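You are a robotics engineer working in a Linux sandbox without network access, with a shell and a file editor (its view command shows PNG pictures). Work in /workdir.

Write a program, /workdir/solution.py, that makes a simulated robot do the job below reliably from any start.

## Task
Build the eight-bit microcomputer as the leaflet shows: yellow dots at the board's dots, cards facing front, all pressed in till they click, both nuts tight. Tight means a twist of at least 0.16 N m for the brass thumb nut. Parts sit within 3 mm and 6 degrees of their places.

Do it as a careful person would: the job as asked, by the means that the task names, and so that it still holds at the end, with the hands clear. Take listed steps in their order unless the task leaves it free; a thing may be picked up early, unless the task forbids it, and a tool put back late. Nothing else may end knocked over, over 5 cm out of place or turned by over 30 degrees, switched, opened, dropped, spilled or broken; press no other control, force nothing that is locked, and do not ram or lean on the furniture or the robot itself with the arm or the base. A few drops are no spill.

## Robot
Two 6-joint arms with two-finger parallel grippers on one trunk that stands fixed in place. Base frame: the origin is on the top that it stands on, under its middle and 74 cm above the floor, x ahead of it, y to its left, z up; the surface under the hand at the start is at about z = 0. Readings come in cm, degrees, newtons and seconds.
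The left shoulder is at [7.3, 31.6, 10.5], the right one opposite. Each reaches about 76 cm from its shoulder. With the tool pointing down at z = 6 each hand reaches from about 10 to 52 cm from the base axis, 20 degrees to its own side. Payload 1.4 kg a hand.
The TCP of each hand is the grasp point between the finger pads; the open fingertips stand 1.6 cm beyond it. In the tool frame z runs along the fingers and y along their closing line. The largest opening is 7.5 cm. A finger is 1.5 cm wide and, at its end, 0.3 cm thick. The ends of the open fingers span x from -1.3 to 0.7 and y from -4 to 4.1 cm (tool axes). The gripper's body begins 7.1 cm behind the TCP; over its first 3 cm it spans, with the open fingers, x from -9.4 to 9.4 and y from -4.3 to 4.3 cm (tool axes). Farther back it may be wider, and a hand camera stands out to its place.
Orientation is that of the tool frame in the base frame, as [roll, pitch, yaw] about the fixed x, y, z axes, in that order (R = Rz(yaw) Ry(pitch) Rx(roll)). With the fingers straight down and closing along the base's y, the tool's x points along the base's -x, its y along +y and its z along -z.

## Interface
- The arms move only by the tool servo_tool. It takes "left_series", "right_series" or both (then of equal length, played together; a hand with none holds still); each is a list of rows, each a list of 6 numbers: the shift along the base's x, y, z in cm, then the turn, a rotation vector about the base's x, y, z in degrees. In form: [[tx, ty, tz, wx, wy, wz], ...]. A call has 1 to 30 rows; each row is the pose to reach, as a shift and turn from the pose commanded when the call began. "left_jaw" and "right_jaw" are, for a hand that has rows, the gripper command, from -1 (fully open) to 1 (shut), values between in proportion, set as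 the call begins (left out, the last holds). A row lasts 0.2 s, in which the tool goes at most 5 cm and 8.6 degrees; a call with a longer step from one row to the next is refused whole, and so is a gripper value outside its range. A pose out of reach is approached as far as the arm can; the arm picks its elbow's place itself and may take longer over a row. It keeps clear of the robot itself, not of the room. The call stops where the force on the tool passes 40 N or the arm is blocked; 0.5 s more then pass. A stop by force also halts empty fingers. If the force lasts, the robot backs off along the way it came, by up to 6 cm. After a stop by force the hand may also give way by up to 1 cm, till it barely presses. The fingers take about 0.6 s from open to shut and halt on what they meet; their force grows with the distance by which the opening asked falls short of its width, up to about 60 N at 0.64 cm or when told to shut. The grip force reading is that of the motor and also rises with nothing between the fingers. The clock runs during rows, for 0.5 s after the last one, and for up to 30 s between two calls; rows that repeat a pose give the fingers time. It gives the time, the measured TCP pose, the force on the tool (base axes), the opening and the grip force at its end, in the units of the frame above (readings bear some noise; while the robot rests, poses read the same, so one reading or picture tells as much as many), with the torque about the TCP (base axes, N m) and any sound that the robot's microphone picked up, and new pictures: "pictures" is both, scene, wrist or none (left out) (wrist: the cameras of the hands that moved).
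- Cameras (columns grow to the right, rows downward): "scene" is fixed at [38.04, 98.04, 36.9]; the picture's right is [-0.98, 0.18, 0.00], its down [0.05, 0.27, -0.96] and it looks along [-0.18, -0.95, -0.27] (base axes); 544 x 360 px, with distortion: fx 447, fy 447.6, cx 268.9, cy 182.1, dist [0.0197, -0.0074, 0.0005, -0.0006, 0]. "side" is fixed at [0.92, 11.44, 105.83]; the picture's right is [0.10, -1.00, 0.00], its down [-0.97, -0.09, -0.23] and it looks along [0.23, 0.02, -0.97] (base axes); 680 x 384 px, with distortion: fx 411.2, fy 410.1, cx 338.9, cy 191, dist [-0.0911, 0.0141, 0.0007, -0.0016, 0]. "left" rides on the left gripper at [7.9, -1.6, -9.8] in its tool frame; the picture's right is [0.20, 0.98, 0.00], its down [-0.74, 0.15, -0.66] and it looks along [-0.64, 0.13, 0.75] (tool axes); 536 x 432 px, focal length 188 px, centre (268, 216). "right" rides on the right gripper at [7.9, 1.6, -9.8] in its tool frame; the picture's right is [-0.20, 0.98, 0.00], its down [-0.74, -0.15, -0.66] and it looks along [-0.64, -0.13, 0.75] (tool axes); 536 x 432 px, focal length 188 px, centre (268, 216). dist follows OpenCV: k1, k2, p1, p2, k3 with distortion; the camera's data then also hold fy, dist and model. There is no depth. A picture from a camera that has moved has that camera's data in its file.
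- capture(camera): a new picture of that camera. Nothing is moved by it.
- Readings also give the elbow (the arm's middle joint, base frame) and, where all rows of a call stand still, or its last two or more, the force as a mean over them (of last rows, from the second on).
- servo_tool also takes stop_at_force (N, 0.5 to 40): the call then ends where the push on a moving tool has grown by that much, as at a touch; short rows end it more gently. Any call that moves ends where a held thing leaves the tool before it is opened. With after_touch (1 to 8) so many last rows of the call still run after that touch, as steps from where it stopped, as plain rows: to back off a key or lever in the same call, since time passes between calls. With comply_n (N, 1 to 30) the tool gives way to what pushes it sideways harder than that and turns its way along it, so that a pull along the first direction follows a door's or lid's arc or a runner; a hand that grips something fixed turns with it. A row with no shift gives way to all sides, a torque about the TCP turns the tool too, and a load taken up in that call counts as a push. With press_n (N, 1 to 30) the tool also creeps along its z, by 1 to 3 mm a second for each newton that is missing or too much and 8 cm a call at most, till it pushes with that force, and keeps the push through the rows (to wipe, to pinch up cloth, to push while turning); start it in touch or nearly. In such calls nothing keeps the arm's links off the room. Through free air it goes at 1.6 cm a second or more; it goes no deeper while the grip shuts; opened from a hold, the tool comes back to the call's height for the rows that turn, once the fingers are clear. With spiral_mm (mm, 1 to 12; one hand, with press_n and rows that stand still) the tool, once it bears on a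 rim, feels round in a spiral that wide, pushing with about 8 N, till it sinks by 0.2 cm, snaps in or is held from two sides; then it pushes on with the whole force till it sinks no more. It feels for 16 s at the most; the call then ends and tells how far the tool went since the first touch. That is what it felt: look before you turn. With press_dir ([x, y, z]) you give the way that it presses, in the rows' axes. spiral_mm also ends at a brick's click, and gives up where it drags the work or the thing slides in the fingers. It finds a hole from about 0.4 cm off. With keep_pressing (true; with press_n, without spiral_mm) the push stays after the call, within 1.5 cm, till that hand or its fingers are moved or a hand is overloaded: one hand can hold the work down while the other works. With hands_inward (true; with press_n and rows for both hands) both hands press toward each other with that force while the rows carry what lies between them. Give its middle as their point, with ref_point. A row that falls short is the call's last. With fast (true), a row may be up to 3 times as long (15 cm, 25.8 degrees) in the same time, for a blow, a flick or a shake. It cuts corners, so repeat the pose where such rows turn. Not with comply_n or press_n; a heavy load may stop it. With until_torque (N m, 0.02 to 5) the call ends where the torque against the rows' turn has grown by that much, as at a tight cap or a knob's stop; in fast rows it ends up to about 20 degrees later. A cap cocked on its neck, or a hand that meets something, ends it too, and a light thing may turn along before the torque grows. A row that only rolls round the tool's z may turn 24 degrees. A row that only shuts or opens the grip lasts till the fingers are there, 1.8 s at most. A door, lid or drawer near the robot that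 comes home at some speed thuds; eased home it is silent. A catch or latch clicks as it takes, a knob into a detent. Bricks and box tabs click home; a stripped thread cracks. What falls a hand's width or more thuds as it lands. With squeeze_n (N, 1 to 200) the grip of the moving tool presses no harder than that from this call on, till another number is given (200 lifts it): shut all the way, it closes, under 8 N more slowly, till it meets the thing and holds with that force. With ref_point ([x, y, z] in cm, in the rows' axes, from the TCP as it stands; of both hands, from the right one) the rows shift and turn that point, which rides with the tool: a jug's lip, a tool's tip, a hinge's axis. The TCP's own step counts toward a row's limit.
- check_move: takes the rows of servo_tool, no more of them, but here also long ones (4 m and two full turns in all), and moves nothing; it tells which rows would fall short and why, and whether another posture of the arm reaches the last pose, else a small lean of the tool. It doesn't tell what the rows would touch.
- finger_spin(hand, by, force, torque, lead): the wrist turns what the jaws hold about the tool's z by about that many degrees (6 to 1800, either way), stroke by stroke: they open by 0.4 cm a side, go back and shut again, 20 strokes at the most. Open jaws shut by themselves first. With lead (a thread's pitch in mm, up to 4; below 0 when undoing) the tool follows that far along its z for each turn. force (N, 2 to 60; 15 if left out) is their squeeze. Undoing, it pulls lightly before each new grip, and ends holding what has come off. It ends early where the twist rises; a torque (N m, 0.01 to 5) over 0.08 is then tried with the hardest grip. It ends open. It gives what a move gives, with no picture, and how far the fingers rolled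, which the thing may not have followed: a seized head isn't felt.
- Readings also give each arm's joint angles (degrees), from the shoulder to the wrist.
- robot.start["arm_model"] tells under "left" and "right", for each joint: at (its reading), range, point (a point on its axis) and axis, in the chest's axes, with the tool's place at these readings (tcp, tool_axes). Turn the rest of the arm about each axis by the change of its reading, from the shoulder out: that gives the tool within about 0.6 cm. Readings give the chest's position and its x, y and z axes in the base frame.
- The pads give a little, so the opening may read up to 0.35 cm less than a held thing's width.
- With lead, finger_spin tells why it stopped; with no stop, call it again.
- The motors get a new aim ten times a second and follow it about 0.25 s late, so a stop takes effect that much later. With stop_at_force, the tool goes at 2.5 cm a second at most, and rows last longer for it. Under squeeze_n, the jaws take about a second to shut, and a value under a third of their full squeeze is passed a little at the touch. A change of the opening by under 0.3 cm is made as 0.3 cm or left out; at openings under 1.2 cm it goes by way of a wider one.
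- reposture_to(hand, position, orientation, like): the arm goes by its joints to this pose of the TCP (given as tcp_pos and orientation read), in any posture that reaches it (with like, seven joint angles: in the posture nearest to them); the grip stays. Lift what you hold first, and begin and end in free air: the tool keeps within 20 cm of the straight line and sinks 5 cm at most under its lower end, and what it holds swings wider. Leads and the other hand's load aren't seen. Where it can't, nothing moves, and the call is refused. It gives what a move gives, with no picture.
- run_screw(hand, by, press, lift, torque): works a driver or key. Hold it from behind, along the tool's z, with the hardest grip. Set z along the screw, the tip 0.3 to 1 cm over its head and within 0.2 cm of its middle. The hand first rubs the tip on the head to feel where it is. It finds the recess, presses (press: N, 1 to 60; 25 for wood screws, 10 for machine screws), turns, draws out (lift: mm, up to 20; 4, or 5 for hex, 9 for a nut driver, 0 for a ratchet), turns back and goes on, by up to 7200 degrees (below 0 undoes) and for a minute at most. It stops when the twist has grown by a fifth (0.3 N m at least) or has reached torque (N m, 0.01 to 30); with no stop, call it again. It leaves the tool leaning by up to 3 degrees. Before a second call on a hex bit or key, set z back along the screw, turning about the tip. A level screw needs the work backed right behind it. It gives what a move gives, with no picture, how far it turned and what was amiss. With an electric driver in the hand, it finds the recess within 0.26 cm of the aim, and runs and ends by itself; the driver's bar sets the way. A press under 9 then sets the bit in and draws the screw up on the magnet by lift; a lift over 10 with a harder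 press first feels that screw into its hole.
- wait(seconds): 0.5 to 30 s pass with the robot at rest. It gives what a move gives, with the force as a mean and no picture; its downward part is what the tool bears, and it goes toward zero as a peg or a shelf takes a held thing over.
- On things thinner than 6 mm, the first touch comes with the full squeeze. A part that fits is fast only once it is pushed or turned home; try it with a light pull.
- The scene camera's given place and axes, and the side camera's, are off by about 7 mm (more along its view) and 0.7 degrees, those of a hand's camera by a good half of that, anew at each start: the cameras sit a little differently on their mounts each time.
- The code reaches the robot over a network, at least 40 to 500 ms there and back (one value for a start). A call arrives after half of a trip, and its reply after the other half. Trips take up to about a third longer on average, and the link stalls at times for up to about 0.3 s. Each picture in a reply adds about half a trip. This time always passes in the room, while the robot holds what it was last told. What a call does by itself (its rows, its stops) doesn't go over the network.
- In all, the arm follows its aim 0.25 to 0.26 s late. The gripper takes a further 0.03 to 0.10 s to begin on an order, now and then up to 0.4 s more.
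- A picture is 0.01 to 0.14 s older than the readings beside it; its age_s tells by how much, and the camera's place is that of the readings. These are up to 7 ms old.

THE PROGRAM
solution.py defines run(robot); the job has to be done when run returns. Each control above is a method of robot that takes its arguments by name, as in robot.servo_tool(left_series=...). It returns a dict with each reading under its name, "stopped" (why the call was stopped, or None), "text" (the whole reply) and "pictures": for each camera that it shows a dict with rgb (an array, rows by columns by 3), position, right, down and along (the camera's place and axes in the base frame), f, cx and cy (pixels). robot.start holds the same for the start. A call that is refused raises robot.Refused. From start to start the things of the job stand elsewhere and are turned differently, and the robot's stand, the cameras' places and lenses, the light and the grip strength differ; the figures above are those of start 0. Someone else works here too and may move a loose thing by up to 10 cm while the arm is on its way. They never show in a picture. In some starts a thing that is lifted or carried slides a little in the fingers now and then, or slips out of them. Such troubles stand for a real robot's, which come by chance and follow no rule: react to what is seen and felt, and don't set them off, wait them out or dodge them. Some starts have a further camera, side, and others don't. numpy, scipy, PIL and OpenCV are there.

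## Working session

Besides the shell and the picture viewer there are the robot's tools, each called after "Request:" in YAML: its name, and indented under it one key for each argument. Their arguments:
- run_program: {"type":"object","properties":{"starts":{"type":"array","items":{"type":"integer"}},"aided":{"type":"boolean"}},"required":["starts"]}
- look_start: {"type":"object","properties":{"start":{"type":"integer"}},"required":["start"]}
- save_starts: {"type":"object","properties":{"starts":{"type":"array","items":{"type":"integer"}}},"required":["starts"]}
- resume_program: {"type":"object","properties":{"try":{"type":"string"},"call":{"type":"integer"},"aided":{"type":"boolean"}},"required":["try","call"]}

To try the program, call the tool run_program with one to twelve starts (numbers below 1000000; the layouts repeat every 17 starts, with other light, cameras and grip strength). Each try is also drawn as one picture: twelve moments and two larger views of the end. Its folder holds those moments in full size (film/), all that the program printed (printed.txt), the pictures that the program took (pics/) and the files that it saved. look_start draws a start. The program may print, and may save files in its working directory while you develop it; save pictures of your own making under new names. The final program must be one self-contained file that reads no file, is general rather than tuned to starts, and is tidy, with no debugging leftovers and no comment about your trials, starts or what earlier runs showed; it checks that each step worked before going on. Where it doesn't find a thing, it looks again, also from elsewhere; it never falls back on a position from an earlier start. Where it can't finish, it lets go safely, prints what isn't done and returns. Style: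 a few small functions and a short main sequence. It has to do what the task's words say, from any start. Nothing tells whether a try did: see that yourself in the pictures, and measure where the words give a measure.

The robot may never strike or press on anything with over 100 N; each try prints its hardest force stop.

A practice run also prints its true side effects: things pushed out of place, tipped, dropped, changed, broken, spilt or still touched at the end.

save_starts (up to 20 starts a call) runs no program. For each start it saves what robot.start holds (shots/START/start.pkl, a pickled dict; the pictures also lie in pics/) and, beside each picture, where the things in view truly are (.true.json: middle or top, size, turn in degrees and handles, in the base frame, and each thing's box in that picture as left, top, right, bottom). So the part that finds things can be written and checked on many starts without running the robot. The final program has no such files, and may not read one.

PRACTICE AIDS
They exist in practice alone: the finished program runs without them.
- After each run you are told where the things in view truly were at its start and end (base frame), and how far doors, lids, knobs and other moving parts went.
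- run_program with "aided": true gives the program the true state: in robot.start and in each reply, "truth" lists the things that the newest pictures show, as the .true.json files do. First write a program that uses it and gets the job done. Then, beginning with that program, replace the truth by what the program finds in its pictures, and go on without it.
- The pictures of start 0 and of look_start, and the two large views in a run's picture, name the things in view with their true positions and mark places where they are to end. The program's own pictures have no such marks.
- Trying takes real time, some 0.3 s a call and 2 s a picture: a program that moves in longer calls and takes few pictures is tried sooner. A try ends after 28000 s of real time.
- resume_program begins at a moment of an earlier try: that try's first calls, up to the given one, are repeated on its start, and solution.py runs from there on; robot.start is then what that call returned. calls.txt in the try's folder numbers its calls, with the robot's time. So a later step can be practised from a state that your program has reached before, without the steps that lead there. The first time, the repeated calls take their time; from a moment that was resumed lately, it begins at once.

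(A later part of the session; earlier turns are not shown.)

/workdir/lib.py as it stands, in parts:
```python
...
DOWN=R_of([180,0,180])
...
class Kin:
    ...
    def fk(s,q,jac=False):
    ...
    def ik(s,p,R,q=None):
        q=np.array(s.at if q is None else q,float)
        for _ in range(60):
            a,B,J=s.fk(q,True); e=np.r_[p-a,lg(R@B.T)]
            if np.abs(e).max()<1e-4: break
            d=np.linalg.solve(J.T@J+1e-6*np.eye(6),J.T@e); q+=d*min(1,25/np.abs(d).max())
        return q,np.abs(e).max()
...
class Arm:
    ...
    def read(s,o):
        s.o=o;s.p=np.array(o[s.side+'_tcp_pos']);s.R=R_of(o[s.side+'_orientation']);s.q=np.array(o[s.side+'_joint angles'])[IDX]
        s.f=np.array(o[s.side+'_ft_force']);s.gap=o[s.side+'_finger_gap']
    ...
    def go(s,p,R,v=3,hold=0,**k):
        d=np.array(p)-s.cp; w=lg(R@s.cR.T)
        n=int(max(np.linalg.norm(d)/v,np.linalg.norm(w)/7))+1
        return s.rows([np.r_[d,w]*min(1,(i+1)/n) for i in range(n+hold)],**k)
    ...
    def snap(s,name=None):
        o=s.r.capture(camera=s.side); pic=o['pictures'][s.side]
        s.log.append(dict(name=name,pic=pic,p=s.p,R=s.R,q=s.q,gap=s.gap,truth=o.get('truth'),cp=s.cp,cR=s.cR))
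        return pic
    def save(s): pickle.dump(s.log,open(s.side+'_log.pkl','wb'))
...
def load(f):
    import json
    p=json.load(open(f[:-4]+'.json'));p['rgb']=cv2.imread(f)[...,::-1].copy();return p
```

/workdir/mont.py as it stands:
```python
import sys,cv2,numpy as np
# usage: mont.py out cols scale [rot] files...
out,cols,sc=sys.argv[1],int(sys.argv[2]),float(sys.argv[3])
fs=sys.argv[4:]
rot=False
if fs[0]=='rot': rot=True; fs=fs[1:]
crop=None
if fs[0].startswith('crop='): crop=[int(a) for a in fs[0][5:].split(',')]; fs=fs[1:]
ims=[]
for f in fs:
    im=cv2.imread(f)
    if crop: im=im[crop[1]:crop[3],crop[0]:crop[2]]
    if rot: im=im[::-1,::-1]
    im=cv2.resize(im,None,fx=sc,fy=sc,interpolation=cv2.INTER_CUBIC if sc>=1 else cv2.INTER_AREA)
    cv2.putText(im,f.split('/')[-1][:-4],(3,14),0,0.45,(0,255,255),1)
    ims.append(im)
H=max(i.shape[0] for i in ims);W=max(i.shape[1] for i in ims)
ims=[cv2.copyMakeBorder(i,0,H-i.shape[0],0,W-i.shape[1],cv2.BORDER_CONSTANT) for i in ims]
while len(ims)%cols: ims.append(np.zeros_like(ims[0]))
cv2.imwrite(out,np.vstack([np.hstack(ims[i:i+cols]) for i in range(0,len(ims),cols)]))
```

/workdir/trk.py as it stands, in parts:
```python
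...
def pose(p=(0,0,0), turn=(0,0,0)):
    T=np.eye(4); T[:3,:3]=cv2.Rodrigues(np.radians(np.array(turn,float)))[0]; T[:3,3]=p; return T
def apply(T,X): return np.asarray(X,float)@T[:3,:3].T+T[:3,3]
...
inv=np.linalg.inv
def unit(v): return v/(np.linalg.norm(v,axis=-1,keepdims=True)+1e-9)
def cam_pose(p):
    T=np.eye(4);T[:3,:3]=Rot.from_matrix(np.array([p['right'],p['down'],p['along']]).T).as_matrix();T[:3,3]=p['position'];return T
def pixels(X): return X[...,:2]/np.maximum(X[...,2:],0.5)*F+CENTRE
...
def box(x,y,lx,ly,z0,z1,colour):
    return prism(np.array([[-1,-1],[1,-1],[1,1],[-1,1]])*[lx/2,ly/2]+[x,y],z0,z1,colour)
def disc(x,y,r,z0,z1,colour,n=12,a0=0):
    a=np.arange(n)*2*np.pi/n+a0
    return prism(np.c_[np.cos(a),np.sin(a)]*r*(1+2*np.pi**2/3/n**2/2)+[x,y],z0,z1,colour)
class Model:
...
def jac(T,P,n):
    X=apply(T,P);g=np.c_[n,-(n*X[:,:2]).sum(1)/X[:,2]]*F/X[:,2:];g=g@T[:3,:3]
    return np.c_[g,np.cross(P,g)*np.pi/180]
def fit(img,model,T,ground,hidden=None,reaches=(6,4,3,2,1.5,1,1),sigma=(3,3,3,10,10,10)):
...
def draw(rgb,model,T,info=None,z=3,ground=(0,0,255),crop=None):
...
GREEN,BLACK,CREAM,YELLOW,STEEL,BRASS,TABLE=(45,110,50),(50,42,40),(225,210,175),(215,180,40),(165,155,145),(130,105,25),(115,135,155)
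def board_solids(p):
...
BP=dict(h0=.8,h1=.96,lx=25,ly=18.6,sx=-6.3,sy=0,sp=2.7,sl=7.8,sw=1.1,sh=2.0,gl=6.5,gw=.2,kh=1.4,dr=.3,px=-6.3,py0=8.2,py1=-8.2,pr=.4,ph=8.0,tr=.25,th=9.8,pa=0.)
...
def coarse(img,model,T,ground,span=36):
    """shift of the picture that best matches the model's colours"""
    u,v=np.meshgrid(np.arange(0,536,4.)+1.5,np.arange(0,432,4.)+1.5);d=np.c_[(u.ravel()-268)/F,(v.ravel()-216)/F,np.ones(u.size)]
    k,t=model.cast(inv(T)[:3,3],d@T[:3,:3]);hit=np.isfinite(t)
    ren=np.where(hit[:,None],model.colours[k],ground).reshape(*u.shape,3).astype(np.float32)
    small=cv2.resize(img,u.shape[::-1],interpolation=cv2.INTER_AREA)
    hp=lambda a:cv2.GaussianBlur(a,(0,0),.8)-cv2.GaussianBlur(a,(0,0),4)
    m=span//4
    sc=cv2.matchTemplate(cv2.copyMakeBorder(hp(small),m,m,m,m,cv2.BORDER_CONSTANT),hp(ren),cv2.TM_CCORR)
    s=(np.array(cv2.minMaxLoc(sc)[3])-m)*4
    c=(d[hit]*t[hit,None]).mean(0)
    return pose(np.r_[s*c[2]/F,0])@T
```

View /workdir/v/a.png

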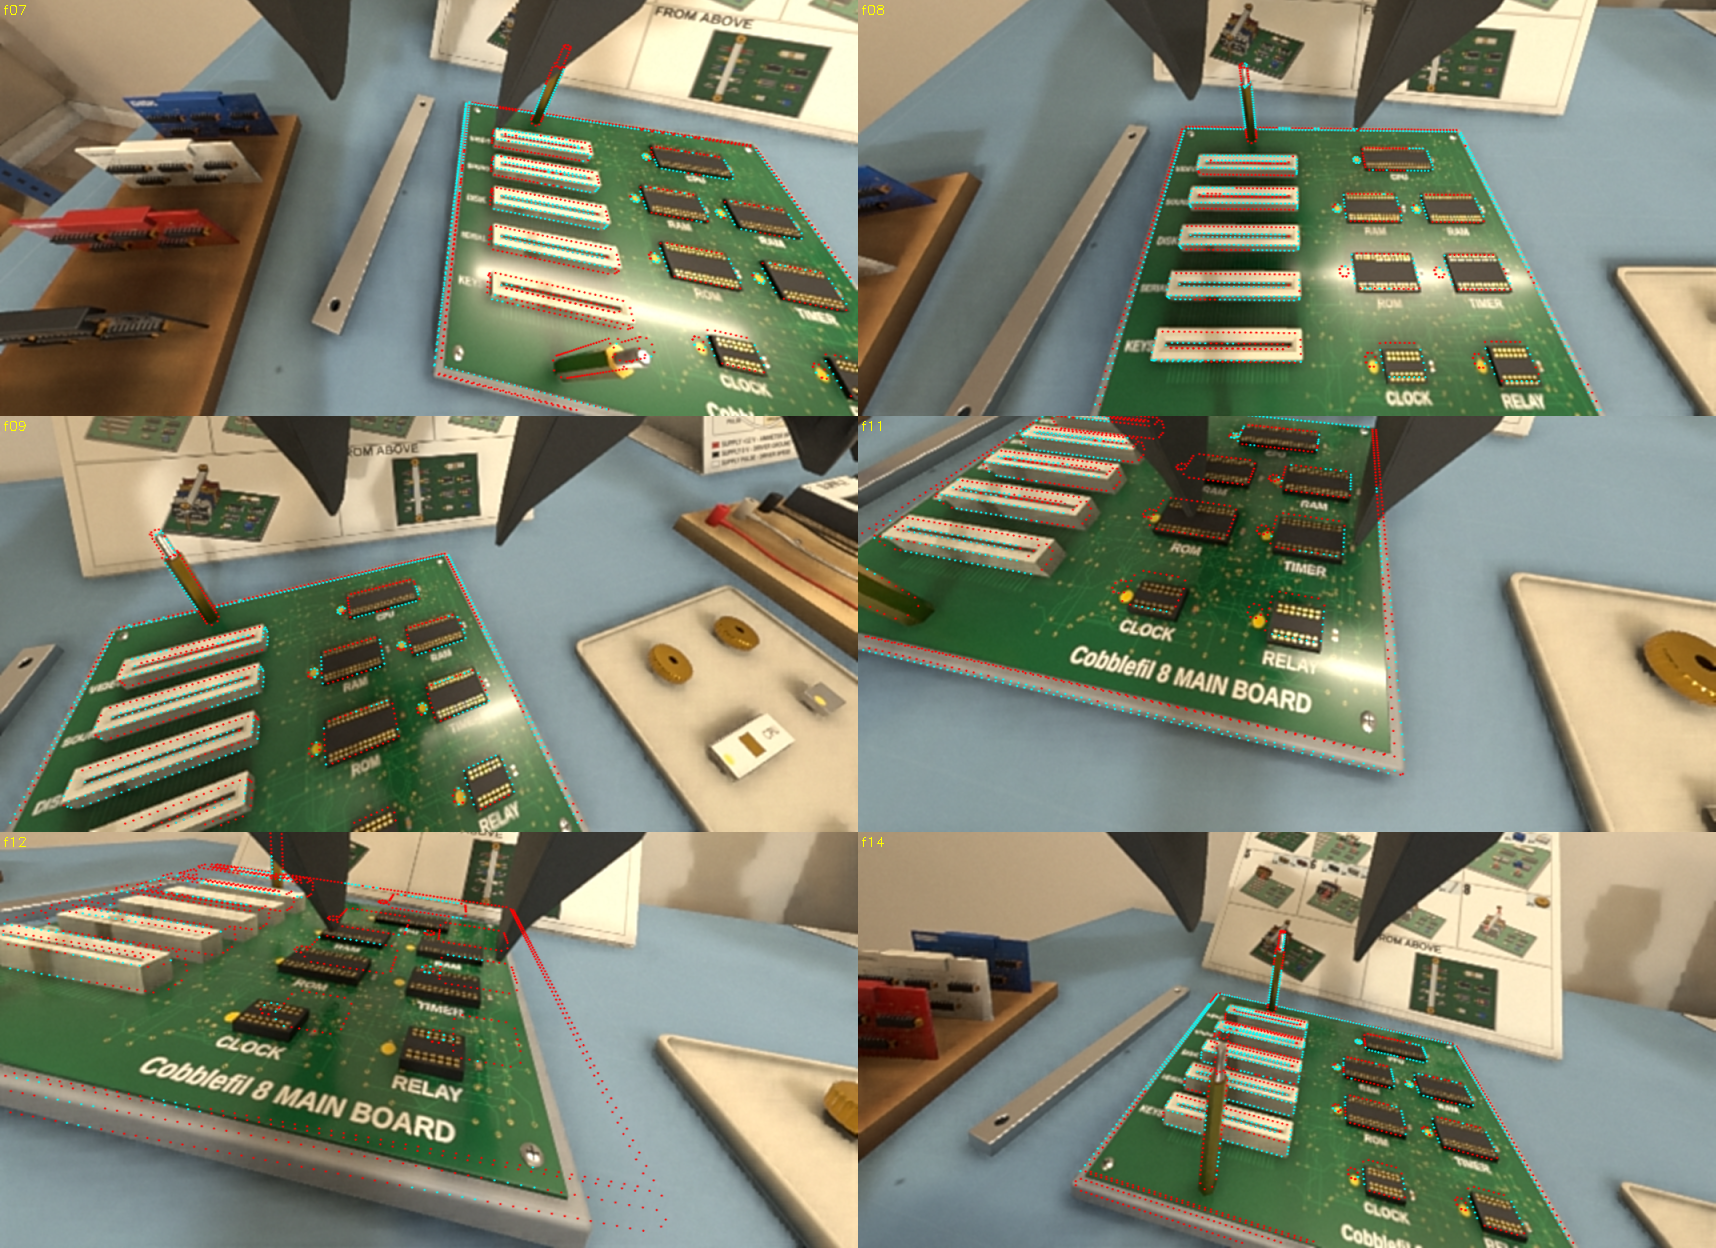

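```bash
cd /workdir; cat > solution.py <<'EOF'
import sys; sys.path.insert(0,'/workdir')
from lib import *
def run(robot):
    L=Arm(robot,'left')
    L.go([24,40,14],DOWN);L.go([36,22,14],DOWN);L.go([38,9,14],Rz(-20)@DOWN)
    L.go([38,7,7],Rz(-20)@DOWN)
    q0,_=L.k.ik(L.cp,L.cR,L.q)
    for j,A in enumerate((2.5,3.5,3,6,6,7)):
        for a in (1,.6,.3,0,-.3,-.6,-1,-.6,-.3,0,.3,.6,1,0):
            q=q0.copy();q[j]+=a*A
            L.go(*L.k.fk(q),hold=2);L.snap((j,q));L.log[-1].update(f=L.f,tq=L.o['left_wrist_torque'])
    for yaw in (20,60,-70,-120):
        for p in ([38,7,13],[40,7,6]):
            L.go(p,Rz(yaw)@DOWN,hold=1);L.snap((9,L.k.ik(L.cp,L.cR,L.q)[0]));L.log[-1].update(f=L.f,tq=L.o['left_wrist_torque'])
        L.go([38,7,13],L.cR)
    for yaw in (-120,-70,-20,30,80):
        for p in ([34,21,14],[37,17,13]):
            L.go(p,Rz(yaw)@DOWN,hold=1);L.snap((9,L.k.ik(L.cp,L.cR,L.q)[0]));L.log[-1].update(f=L.f,tq=L.o['left_wrist_torque'])
    L.go([25,25,15],DOWN)
    for j in (1,.8,.6,.4,.2,0,-.2,-.5,-.8,-1):
        L.go(L.cp,L.cR,hold=4,jaw=j);L.snap((10,j));print(j,L.gap,L.o['left_finger_force'])
    L.save()
EOF
```

```text
(no output)
```

Request:
run_program:
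  starts: [0]

```text
start 0: the program ran to its end; ended at 236 s after 233 calls; force stops 0; side effects: none; picture: runs/005_start0/film.png
truly, at the start (base frame, cm): green main board middle [38.1, 14.7, 4.9], turned -89.0 degrees; hold-down bar middle [38.1, 32.6, 0.5], turned -96.0 degrees; white processor chip middle [29.2, -10.0, 0.8], turned -89.0 degrees; black memory chip middle [19.8, -17.1, 0.8], turned -89.0 degrees; black memory chip middle [24.4, -9.8, 0.8], turned -89.0 degrees; grey window chip middle [14.8, -10.0, 0.8], turned -89.0 degrees; purple timer chip middle [24.6, -17.0, 0.8], turned -89.0 degrees; silver clock module middle [29.4, -17.4, 0.9], turned -89.0 degrees; blue relay middle [15.0, -17.2, 1.3], turned -89.0 degrees; red circuit card middle [30.4, 45.1, 3.9], turned -75.0 degrees; yellow circuit card middle [22.3, 42.9, 3.9], turned -75.0 degrees; blue circuit card middle [38.5, 47.3, 3.9], turned -75.0 degrees; white circuit card middle [34.5, 46.2, 3.9], turned -75.0 degrees; black circuit card middle [26.4, 44.0, 3.9], turned -75.0 degrees; brass thumb nut middle [34.2, -16.5, 1.1], turned -89.0 degrees; brass thumb nut middle [34.0, -9.3, 1.1], turned -89.0 degrees
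truly, at the end (base frame, cm): green main board middle [38.1, 14.7, 4.9], turned -89.0 degrees; hold-down bar middle [38.1, 32.6, 0.5], turned -96.0 degrees; white processor chip middle [29.2, -10.0, 0.8], turned -89.0 degrees; black memory chip middle [19.8, -17.1, 0.8], turned -89.0 degrees; black memory chip middle [24.4, -9.8, 0.8], turned -89.0 degrees; grey window chip middle [14.8, -10.0, 0.8], turned -89.0 degrees; purple timer chip middle [24.6, -17.0, 0.8], turned -89.0 degrees; silver clock module middle [29.4, -17.4, 0.9], turned -89.0 degrees; blue relay middle [15.0, -17.2, 1.3], turned -89.0 degrees; red circuit card middle [30.4, 45.1, 3.9], turned -75.0 degrees; yellow circuit card middle [22.3, 42.9, 3.9], turned -75.0 degrees; blue circuit card middle [38.5, 47.3, 3.9], turned -75.0 degrees; white circuit card middle [34.5, 46.2, 3.9], turned -75.0 degrees; black circuit card middle [26.4, 44.0, 3.9], turned -75.0 degrees; brass thumb nut middle [34.2, -16.5, 1.1], turned -89.0 degrees; brass thumb nut middle [34.0, -9.3, 1.1], turned -89.0 degrees
  !! None ['left hand out of reach, approached as far as the arm can: row 5 (row 5: joint 4 at its end (1 is at the shoulder); short by 1.8 cm and 3.0 degrees)']
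  !! None ['left hand out of reach, approached as far as the arm can: row 6 (row 6: joint 4 at its end (1 is at the shoulder); short by 0.2 cm and 3.0 degrees)']
1 0.0 44.9
0.8 0.79 0.0
0.6 1.49 0.1
0.4 2.21 0.1
0.2 3.0 0.2
0 3.7 0.1
-0.2 4.51 0.0
-0.5 5.59 0.1
-0.8 6.7 0.1
-1 7.49 0.0
```

```bash
cd /workdir; python3 - <<'EOF'
import re
s=open('trk.py').read()
s=s.replace("""    c=(d[hit]*t[hit,None]).mean(0)
    return pose(np.r_[s*c[2]/F,0])@T""","""    c=d[hit].mean(0)
    return pose(turn=np.degrees(np.cross(unit(c),unit(c+np.r_[s/F,0]))))@T""")
s+='''
def bundle(fn,par,free,views,ground,rounds=(3,2,2,1.5,1.2,1,1),step=.3,pose_sigma=(3,3,3,10,10,10),verbose=True):
    """views: list of [img(float32),T,hidden]; refines par[free] and the poses"""
    par=dict(par)
    for reach in rounds:
        M=Model(fn(par),step)
        D=np.stack([(Model(fn({**par,k:par[k]+1e-3}),counts=M.counts).points-M.points)/1e-3 for k in free],-1)
        H=np.eye(len(free))*30.;g=np.zeros(len(free));qs=[]
        for v in views:
            v[1],info=fit(v[0],M,v[1],ground,v[2],reaches=(reach,reach),sigma=pose_sigma);T=v[1];i=info['i'];w=info['w'];qs.append(info['q'])
            J=jac(T,M.points[i],info['n']);G=np.einsum('na,nak->nk',J[:,:3],D[i]);r=((info['uv']-pixels(apply(T,M.points[i])))*info['n']).sum(1)
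            A=inv(J.T@(J*w[:,None])+np.diag(1/np.array(pose_sigma,float)**2));Bm=G.T@(J*w[:,None])
            H+=G.T@(G*w[:,None])-Bm@A@Bm.T;g+=G.T@(w*r)-Bm@A@(J.T@(w*r))
        d=np.linalg.solve(H,g)*1.3
        for k,x in zip(free,d): par[k]+=float(x)
        if verbose: print(reach,'q',round(np.mean(qs),3),'max step',np.abs(d).max().round(3))
    return par
'''
open('trk.py','w').write(s)
EOF
cat > ba1.py <<'EOF'
from lib import *
from trk import *
L=pickle.load(open('runs/005_start0/left_log.pkl','rb'))
M=Model(board_solids(BP))
B=pose([38.1,14.7,0],[0,0,-89])
views=[[r.astype(np.float32),T,None] for k,(r,T) in enumerate(pickle.load(open('ba_in.pkl','rb'))) if k!=6]
for k in [0,30,60,75]+list(range(84,102)):
    p=L[k]['pic'];img=p['rgb'].astype(np.float32);T=pose([-.9,-.8,-.5],[-3.9,1.2,-.8]);T=inv(T)@inv(cam_pose(p))@B
    T=coarse(img,M,T,TABLE)
    T,info=fit(img,M,T,TABLE,reaches=(8,6,6,4,4,3,3,2,2,2))
    print(k,round(info['q'],2),end='; ')
    if info['q']>.25: views.append([img,T,None])
free=[k for k in BP if k not in('pa',)]
par=bundle(board_solids,BP,free,views,TABLE,rounds=(4,4,3,3,3,2,2,2,2,1.5,1.5,1.5,1,1,1))
print({k:round(v,3) for k,v in par.items()})
pickle.dump((par,[(v[0].astype(np.uint8),v[1]) for v in views]),open('ba_out.pkl','wb'))
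EOF
python3 ba1.py
```

```text
0 0.36; 30 0.32; 60 0.35; 75 0.34; 84 0.34; 85 0.3; 86 0.38; 87 0.32; 88 0.35; 89 0.38; 90 0.46; 91 0.41; 92 0.43; 93 0.44; 94 0.4; 95 0.4; 96 0.42; 97 0.37; 98 0.37; 99 0.4; 100 0.44; 101 0.41; 4 q 0.542 max step 0.625
4 q 0.657 max step 0.325
3 q 0.641 max step 0.121
3 q 0.651 max step 0.054
3 q 0.658 max step 0.08
2 q 0.601 max step 0.05
2 q 0.618 max step 0.031
2 q 0.623 max step 0.014
2 q 0.623 max step 0.012
1.5 q 0.577 max step 0.015
1.5 q 0.578 max step 0.017
1.5 q 0.582 max step 0.015
1 q 0.51 max step 0.017
1 q 0.52 max step 0.014
1 q 0.531 max step 0.026
{'h0': 0.06, 'h1': 0.284, 'lx': 24.664, 'ly': 18.388, 'sx': -6.238, 'sy': 0.034, 'sp': 2.609, 'sl': 7.686, 'sw': 1.228, 'sh': 1.491, 'gl': 6.561, 'gw': -0.019, 'kh': 0.717, 'dr': 0.256, 'px': -6.217, 'py0': 8.251, 'py1': -8.252, 'pr': 0.422, 'ph': 6.949, 'tr': 0.156, 'th': 8.646, 'pa': 0.0, 'x0': 5.825, 'y0': 6.027, 'l0': 5.395, 'w0': 1.607, 'd0': 2.604, 'x1': 3.013, 'y1': 2.009, 'l1': 3.852, 'w1': 1.612, 'd1': 0.738, 'x2': 8.842, 'y2': 2.011, 'l2': 3.853, 'w2': 1.6, 'd2': 6.375, 'x3': 3.014, 'y3': -2.007, 'l3': 3.843, 'w3': 1.618, 'd3': 0.647, 'x4': 8.84, 'y4': -1.875, 'l4': 3.336, 'w4': 1.852, 'd4': 6.683, 'x5': 3.01, 'y5': -5.996, 'l5': 2.065, 'w5': 0.867, 'd5': 1.455, 'x6': 8.848, 'y6': -5.993, 'l6': 2.057, 'w6': 1.121, 'd6': 7.283}
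```

```bash
cd /workdir; cat > ortho.py <<'EOF'
from trk import *
def ortho(rgb,T,xs,ys,z,S,order=cv2.INTER_CUBIC):
    U,W=np.meshgrid(np.arange(xs[0],xs[1],1/S),np.arange(ys[1],ys[0],-1/S))
    uv=pixels(apply(T,np.stack([U,W,U*0+z],-1))).astype(np.float32)
    return cv2.remap(np.ascontiguousarray(rgb[...,::-1]),uv,None,order)
def grid(im,xs,ys,S,step=1):
    im=im.copy()
    for x in np.arange(np.ceil(xs[0]),xs[1],step):
        for y in np.arange(np.ceil(ys[0]),ys[1],step):
            cv2.drawMarker(im,(int(round((x-xs[0])*S)),int(round((ys[1]-y)*S))),(255,0,255),cv2.MARKER_CROSS,5)
    return im
EOF
python3 - <<'EOF'
from lib import *
from ortho import *
par,V=pickle.load(open('ba_out.pkl','rb'))
def stack(xs,ys,z,S,n=5):
    c=np.array([np.mean(xs),np.mean(ys),z]);o=[]
    for rgb,T in V:
        X=apply(T,c);uv=pixels(X)
        if 30<uv[0]<500 and 15<uv[1]<170: o.append((X[2],ortho(rgb,T,xs,ys,z,S)))
    o.sort(key=lambda a:a[0])
    return grid(np.median([a[1] for a in o[:n]],0).astype(np.uint8),xs,ys,S)
a=stack((1,11),(-7.5,-.5),par['kh'],80);b=stack((1,11),(.5,7.5),par['kh'],80)
c=stack((-11,-1),(-7,0),par['sh'],80)
M=Model(board_solids(par))
L=pickle.load(open('runs/004_start0/left_log.pkl','rb'))
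d=cv2.resize(L[14]['pic']['rgb'][20:180,270:400,::-1][::-1,::-1],None,fx=3.5,fy=3.5,interpolation=cv2.INTER_CUBIC)
e=cv2.resize(L[7]['pic']['rgb'][0:70,110:210,::-1][::-1,::-1],None,fx=3.45,fy=3.45,interpolation=cv2.INTER_CUBIC)
f=cv2.resize(L[6]['pic']['rgb'][220:300,80:140,::-1][::-1,::-1],None,fx=3.9,fy=3.9,interpolation=cv2.INTER_CUBIC)
D=np.zeros_like(c);D[:560,:455]=d;D[:e.shape[0],455:455+e.shape[1]]=e;D[245:245+f.shape[0],455:455+f.shape[1]]=f
cv2.imwrite('v/a.png',np.vstack([np.hstack([a,b]),np.hstack([c,D])]))
EOF
```

```text
(no output)
```

View /workdir/v/a.png

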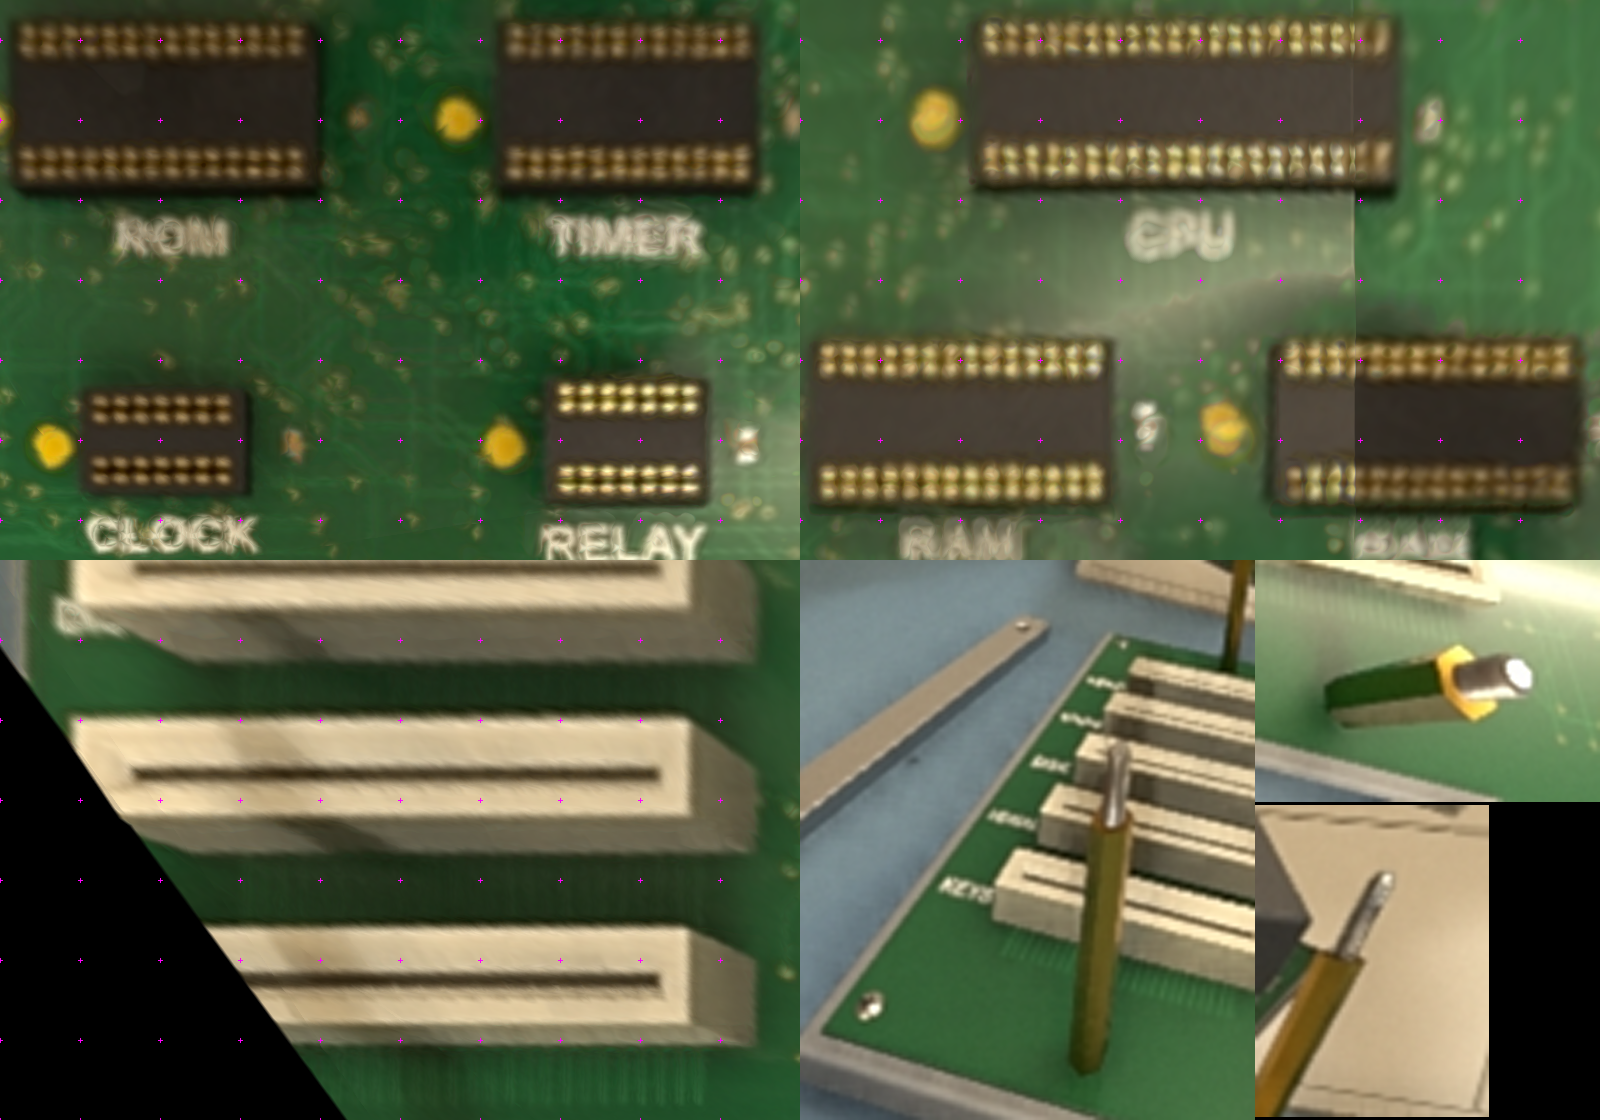

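```bash
cd /workdir; cat >> trk.py <<'EOF'
GOLD=(170,135,60)
def board_solids(p):
    S=[box(0,0,25.6,19.2,p['hb'],p['h0'],STEEL),box(0,0,p['lx'],p['ly'],p['h0'],p['h1'],GREEN)]
    for k in range(-2,3):
        S+=[box(p['sx'],k*p['sp'],p['sl'],p['sw'],p['h1'],p['sh'],CREAM)]
    for k in range(7):
        x,y,l,w,n,g=[p[c+str(k)] for c in('x','y','l','w','n','g')]
        S+=[box(x,y,l,w,p['h1'],p['kh'],BLACK),disc(p['d%d'%k],y,p['dr'],p['h1'],p['h1']+.01,YELLOW,8)]
        S+=[box(x,y+s*g,n*.254-.04,p['gw'],p['kh'],p['kh']+.01,GOLD) for s in(-1,1)]
    for y in(p['py'],-p['py']):
        S+=[disc(p['px'],y,p['pr'],p['h1'],p['ph'],BRASS,6,p['pa']),disc(p['px'],y,p['tr'],p['ph'],p['th'],STEEL,8)]
    return S
BP=dict(hb=.1,h0=.76,h1=.96,lx=24.7,ly=18.4,sx=-6.2,sp=2.6,sl=7.7,sw=1.2,sh=2.16,gw=.42,kh=1.38,dr=.26,px=-6.2,py=8.2,pr=.42,ph=7.9,tr=.22,th=9.6,pa=0.)
for k,(x,y,l,w,n,g) in enumerate([(5.8,6,5.35,2.05,20,.762),(3,2,3.83,2.05,14,.762),(8.8,2,3.83,2.05,14,.762),(3,-2,3.83,2.05,14,.762),(8.8,-2,3.32,2.05,12,.762),(3,-6,2.06,1.3,7,.381),(8.8,-6,2.06,1.55,7,.508)]):
    BP.update({'x%d'%k:x,'y%d'%k:y,'l%d'%k:l,'w%d'%k:w,'d%d'%k:x-l/2-.52,'n%d'%k:n,'g%d'%k:g})
EOF
cat > ba2.py <<'EOF'
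from lib import *
from trk import *
par,V=pickle.load(open('ba_out.pkl','rb'))
views=[[r.astype(np.float32),T@pose([0,0,.284-.96]),None] for r,T in V]
free=[k for k in BP if k not in('h1','y0','y5') and k[0]!='n']
par=bundle(board_solids,BP,free,views,TABLE,rounds=(3,2,2,1.5,1.5,1.5,1,1,1,1),verbose=False)
print({k:round(v,3) for k,v in par.items() if k[0]!='n'})
pickle.dump((par,[(v[0].astype(np.uint8),v[1]) for v in views]),open('ba_out2.pkl','wb'))
M=Model(board_solids(par))
for k in (7,11,16,25):
    T,info=fit(views[k][0],M,views[k][1],TABLE,reaches=(1.5,1.5));print(info['q'])
    cv2.imwrite(f'v/f{k:02d}.png',draw(V[k][0],M,T,info,z=3,crop=(100,0,436,230)))
EOF
python3 ba2.py;  python3 mont.py v/a.png 2 0.8 v/f{07,11,16,25}.png
```

```text
{'hb': 0.667, 'h0': 0.712, 'h1': 0.96, 'lx': 24.642, 'ly': 18.398, 'sx': -6.228, 'sp': 2.607, 'sl': 7.674, 'sw': 1.22, 'sh': 2.18, 'gw': 0.383, 'kh': 1.39, 'dr': 0.256, 'px': -6.247, 'py': 8.241, 'pr': 0.408, 'ph': 7.633, 'tr': 0.141, 'th': 9.444, 'pa': -0.472, 'x0': 5.822, 'y0': 6, 'l0': 5.387, 'w0': 1.612, 'd0': 2.582, 'g0': 0.551, 'x1': 3.009, 'y1': 2.212, 'l1': 3.846, 'w1': 2.08, 'd1': 0.6, 'g1': 0.767, 'x2': 8.834, 'y2': 2.213, 'l2': 3.851, 'w2': 2.05, 'd2': 6.42, 'g2': 0.77, 'x3': 3.009, 'y3': -1.798, 'l3': 3.843, 'w3': 2.083, 'd3': 0.604, 'g3': 0.765, 'x4': 8.832, 'y4': -1.794, 'l4': 3.335, 'w4': 2.066, 'd4': 6.675, 'g4': 0.766, 'x5': 3.004, 'y5': -6, 'l5': 2.063, 'w5': 1.341, 'd5': 1.452, 'g5': 0.379, 'x6': 8.836, 'y6': -6.0, 'l6': 2.055, 'w6': 1.575, 'd6': 7.275, 'g6': 0.509}
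0.6612534787248057
0.6834999409203775
0.5987598186580885
0.6711020189784145
```

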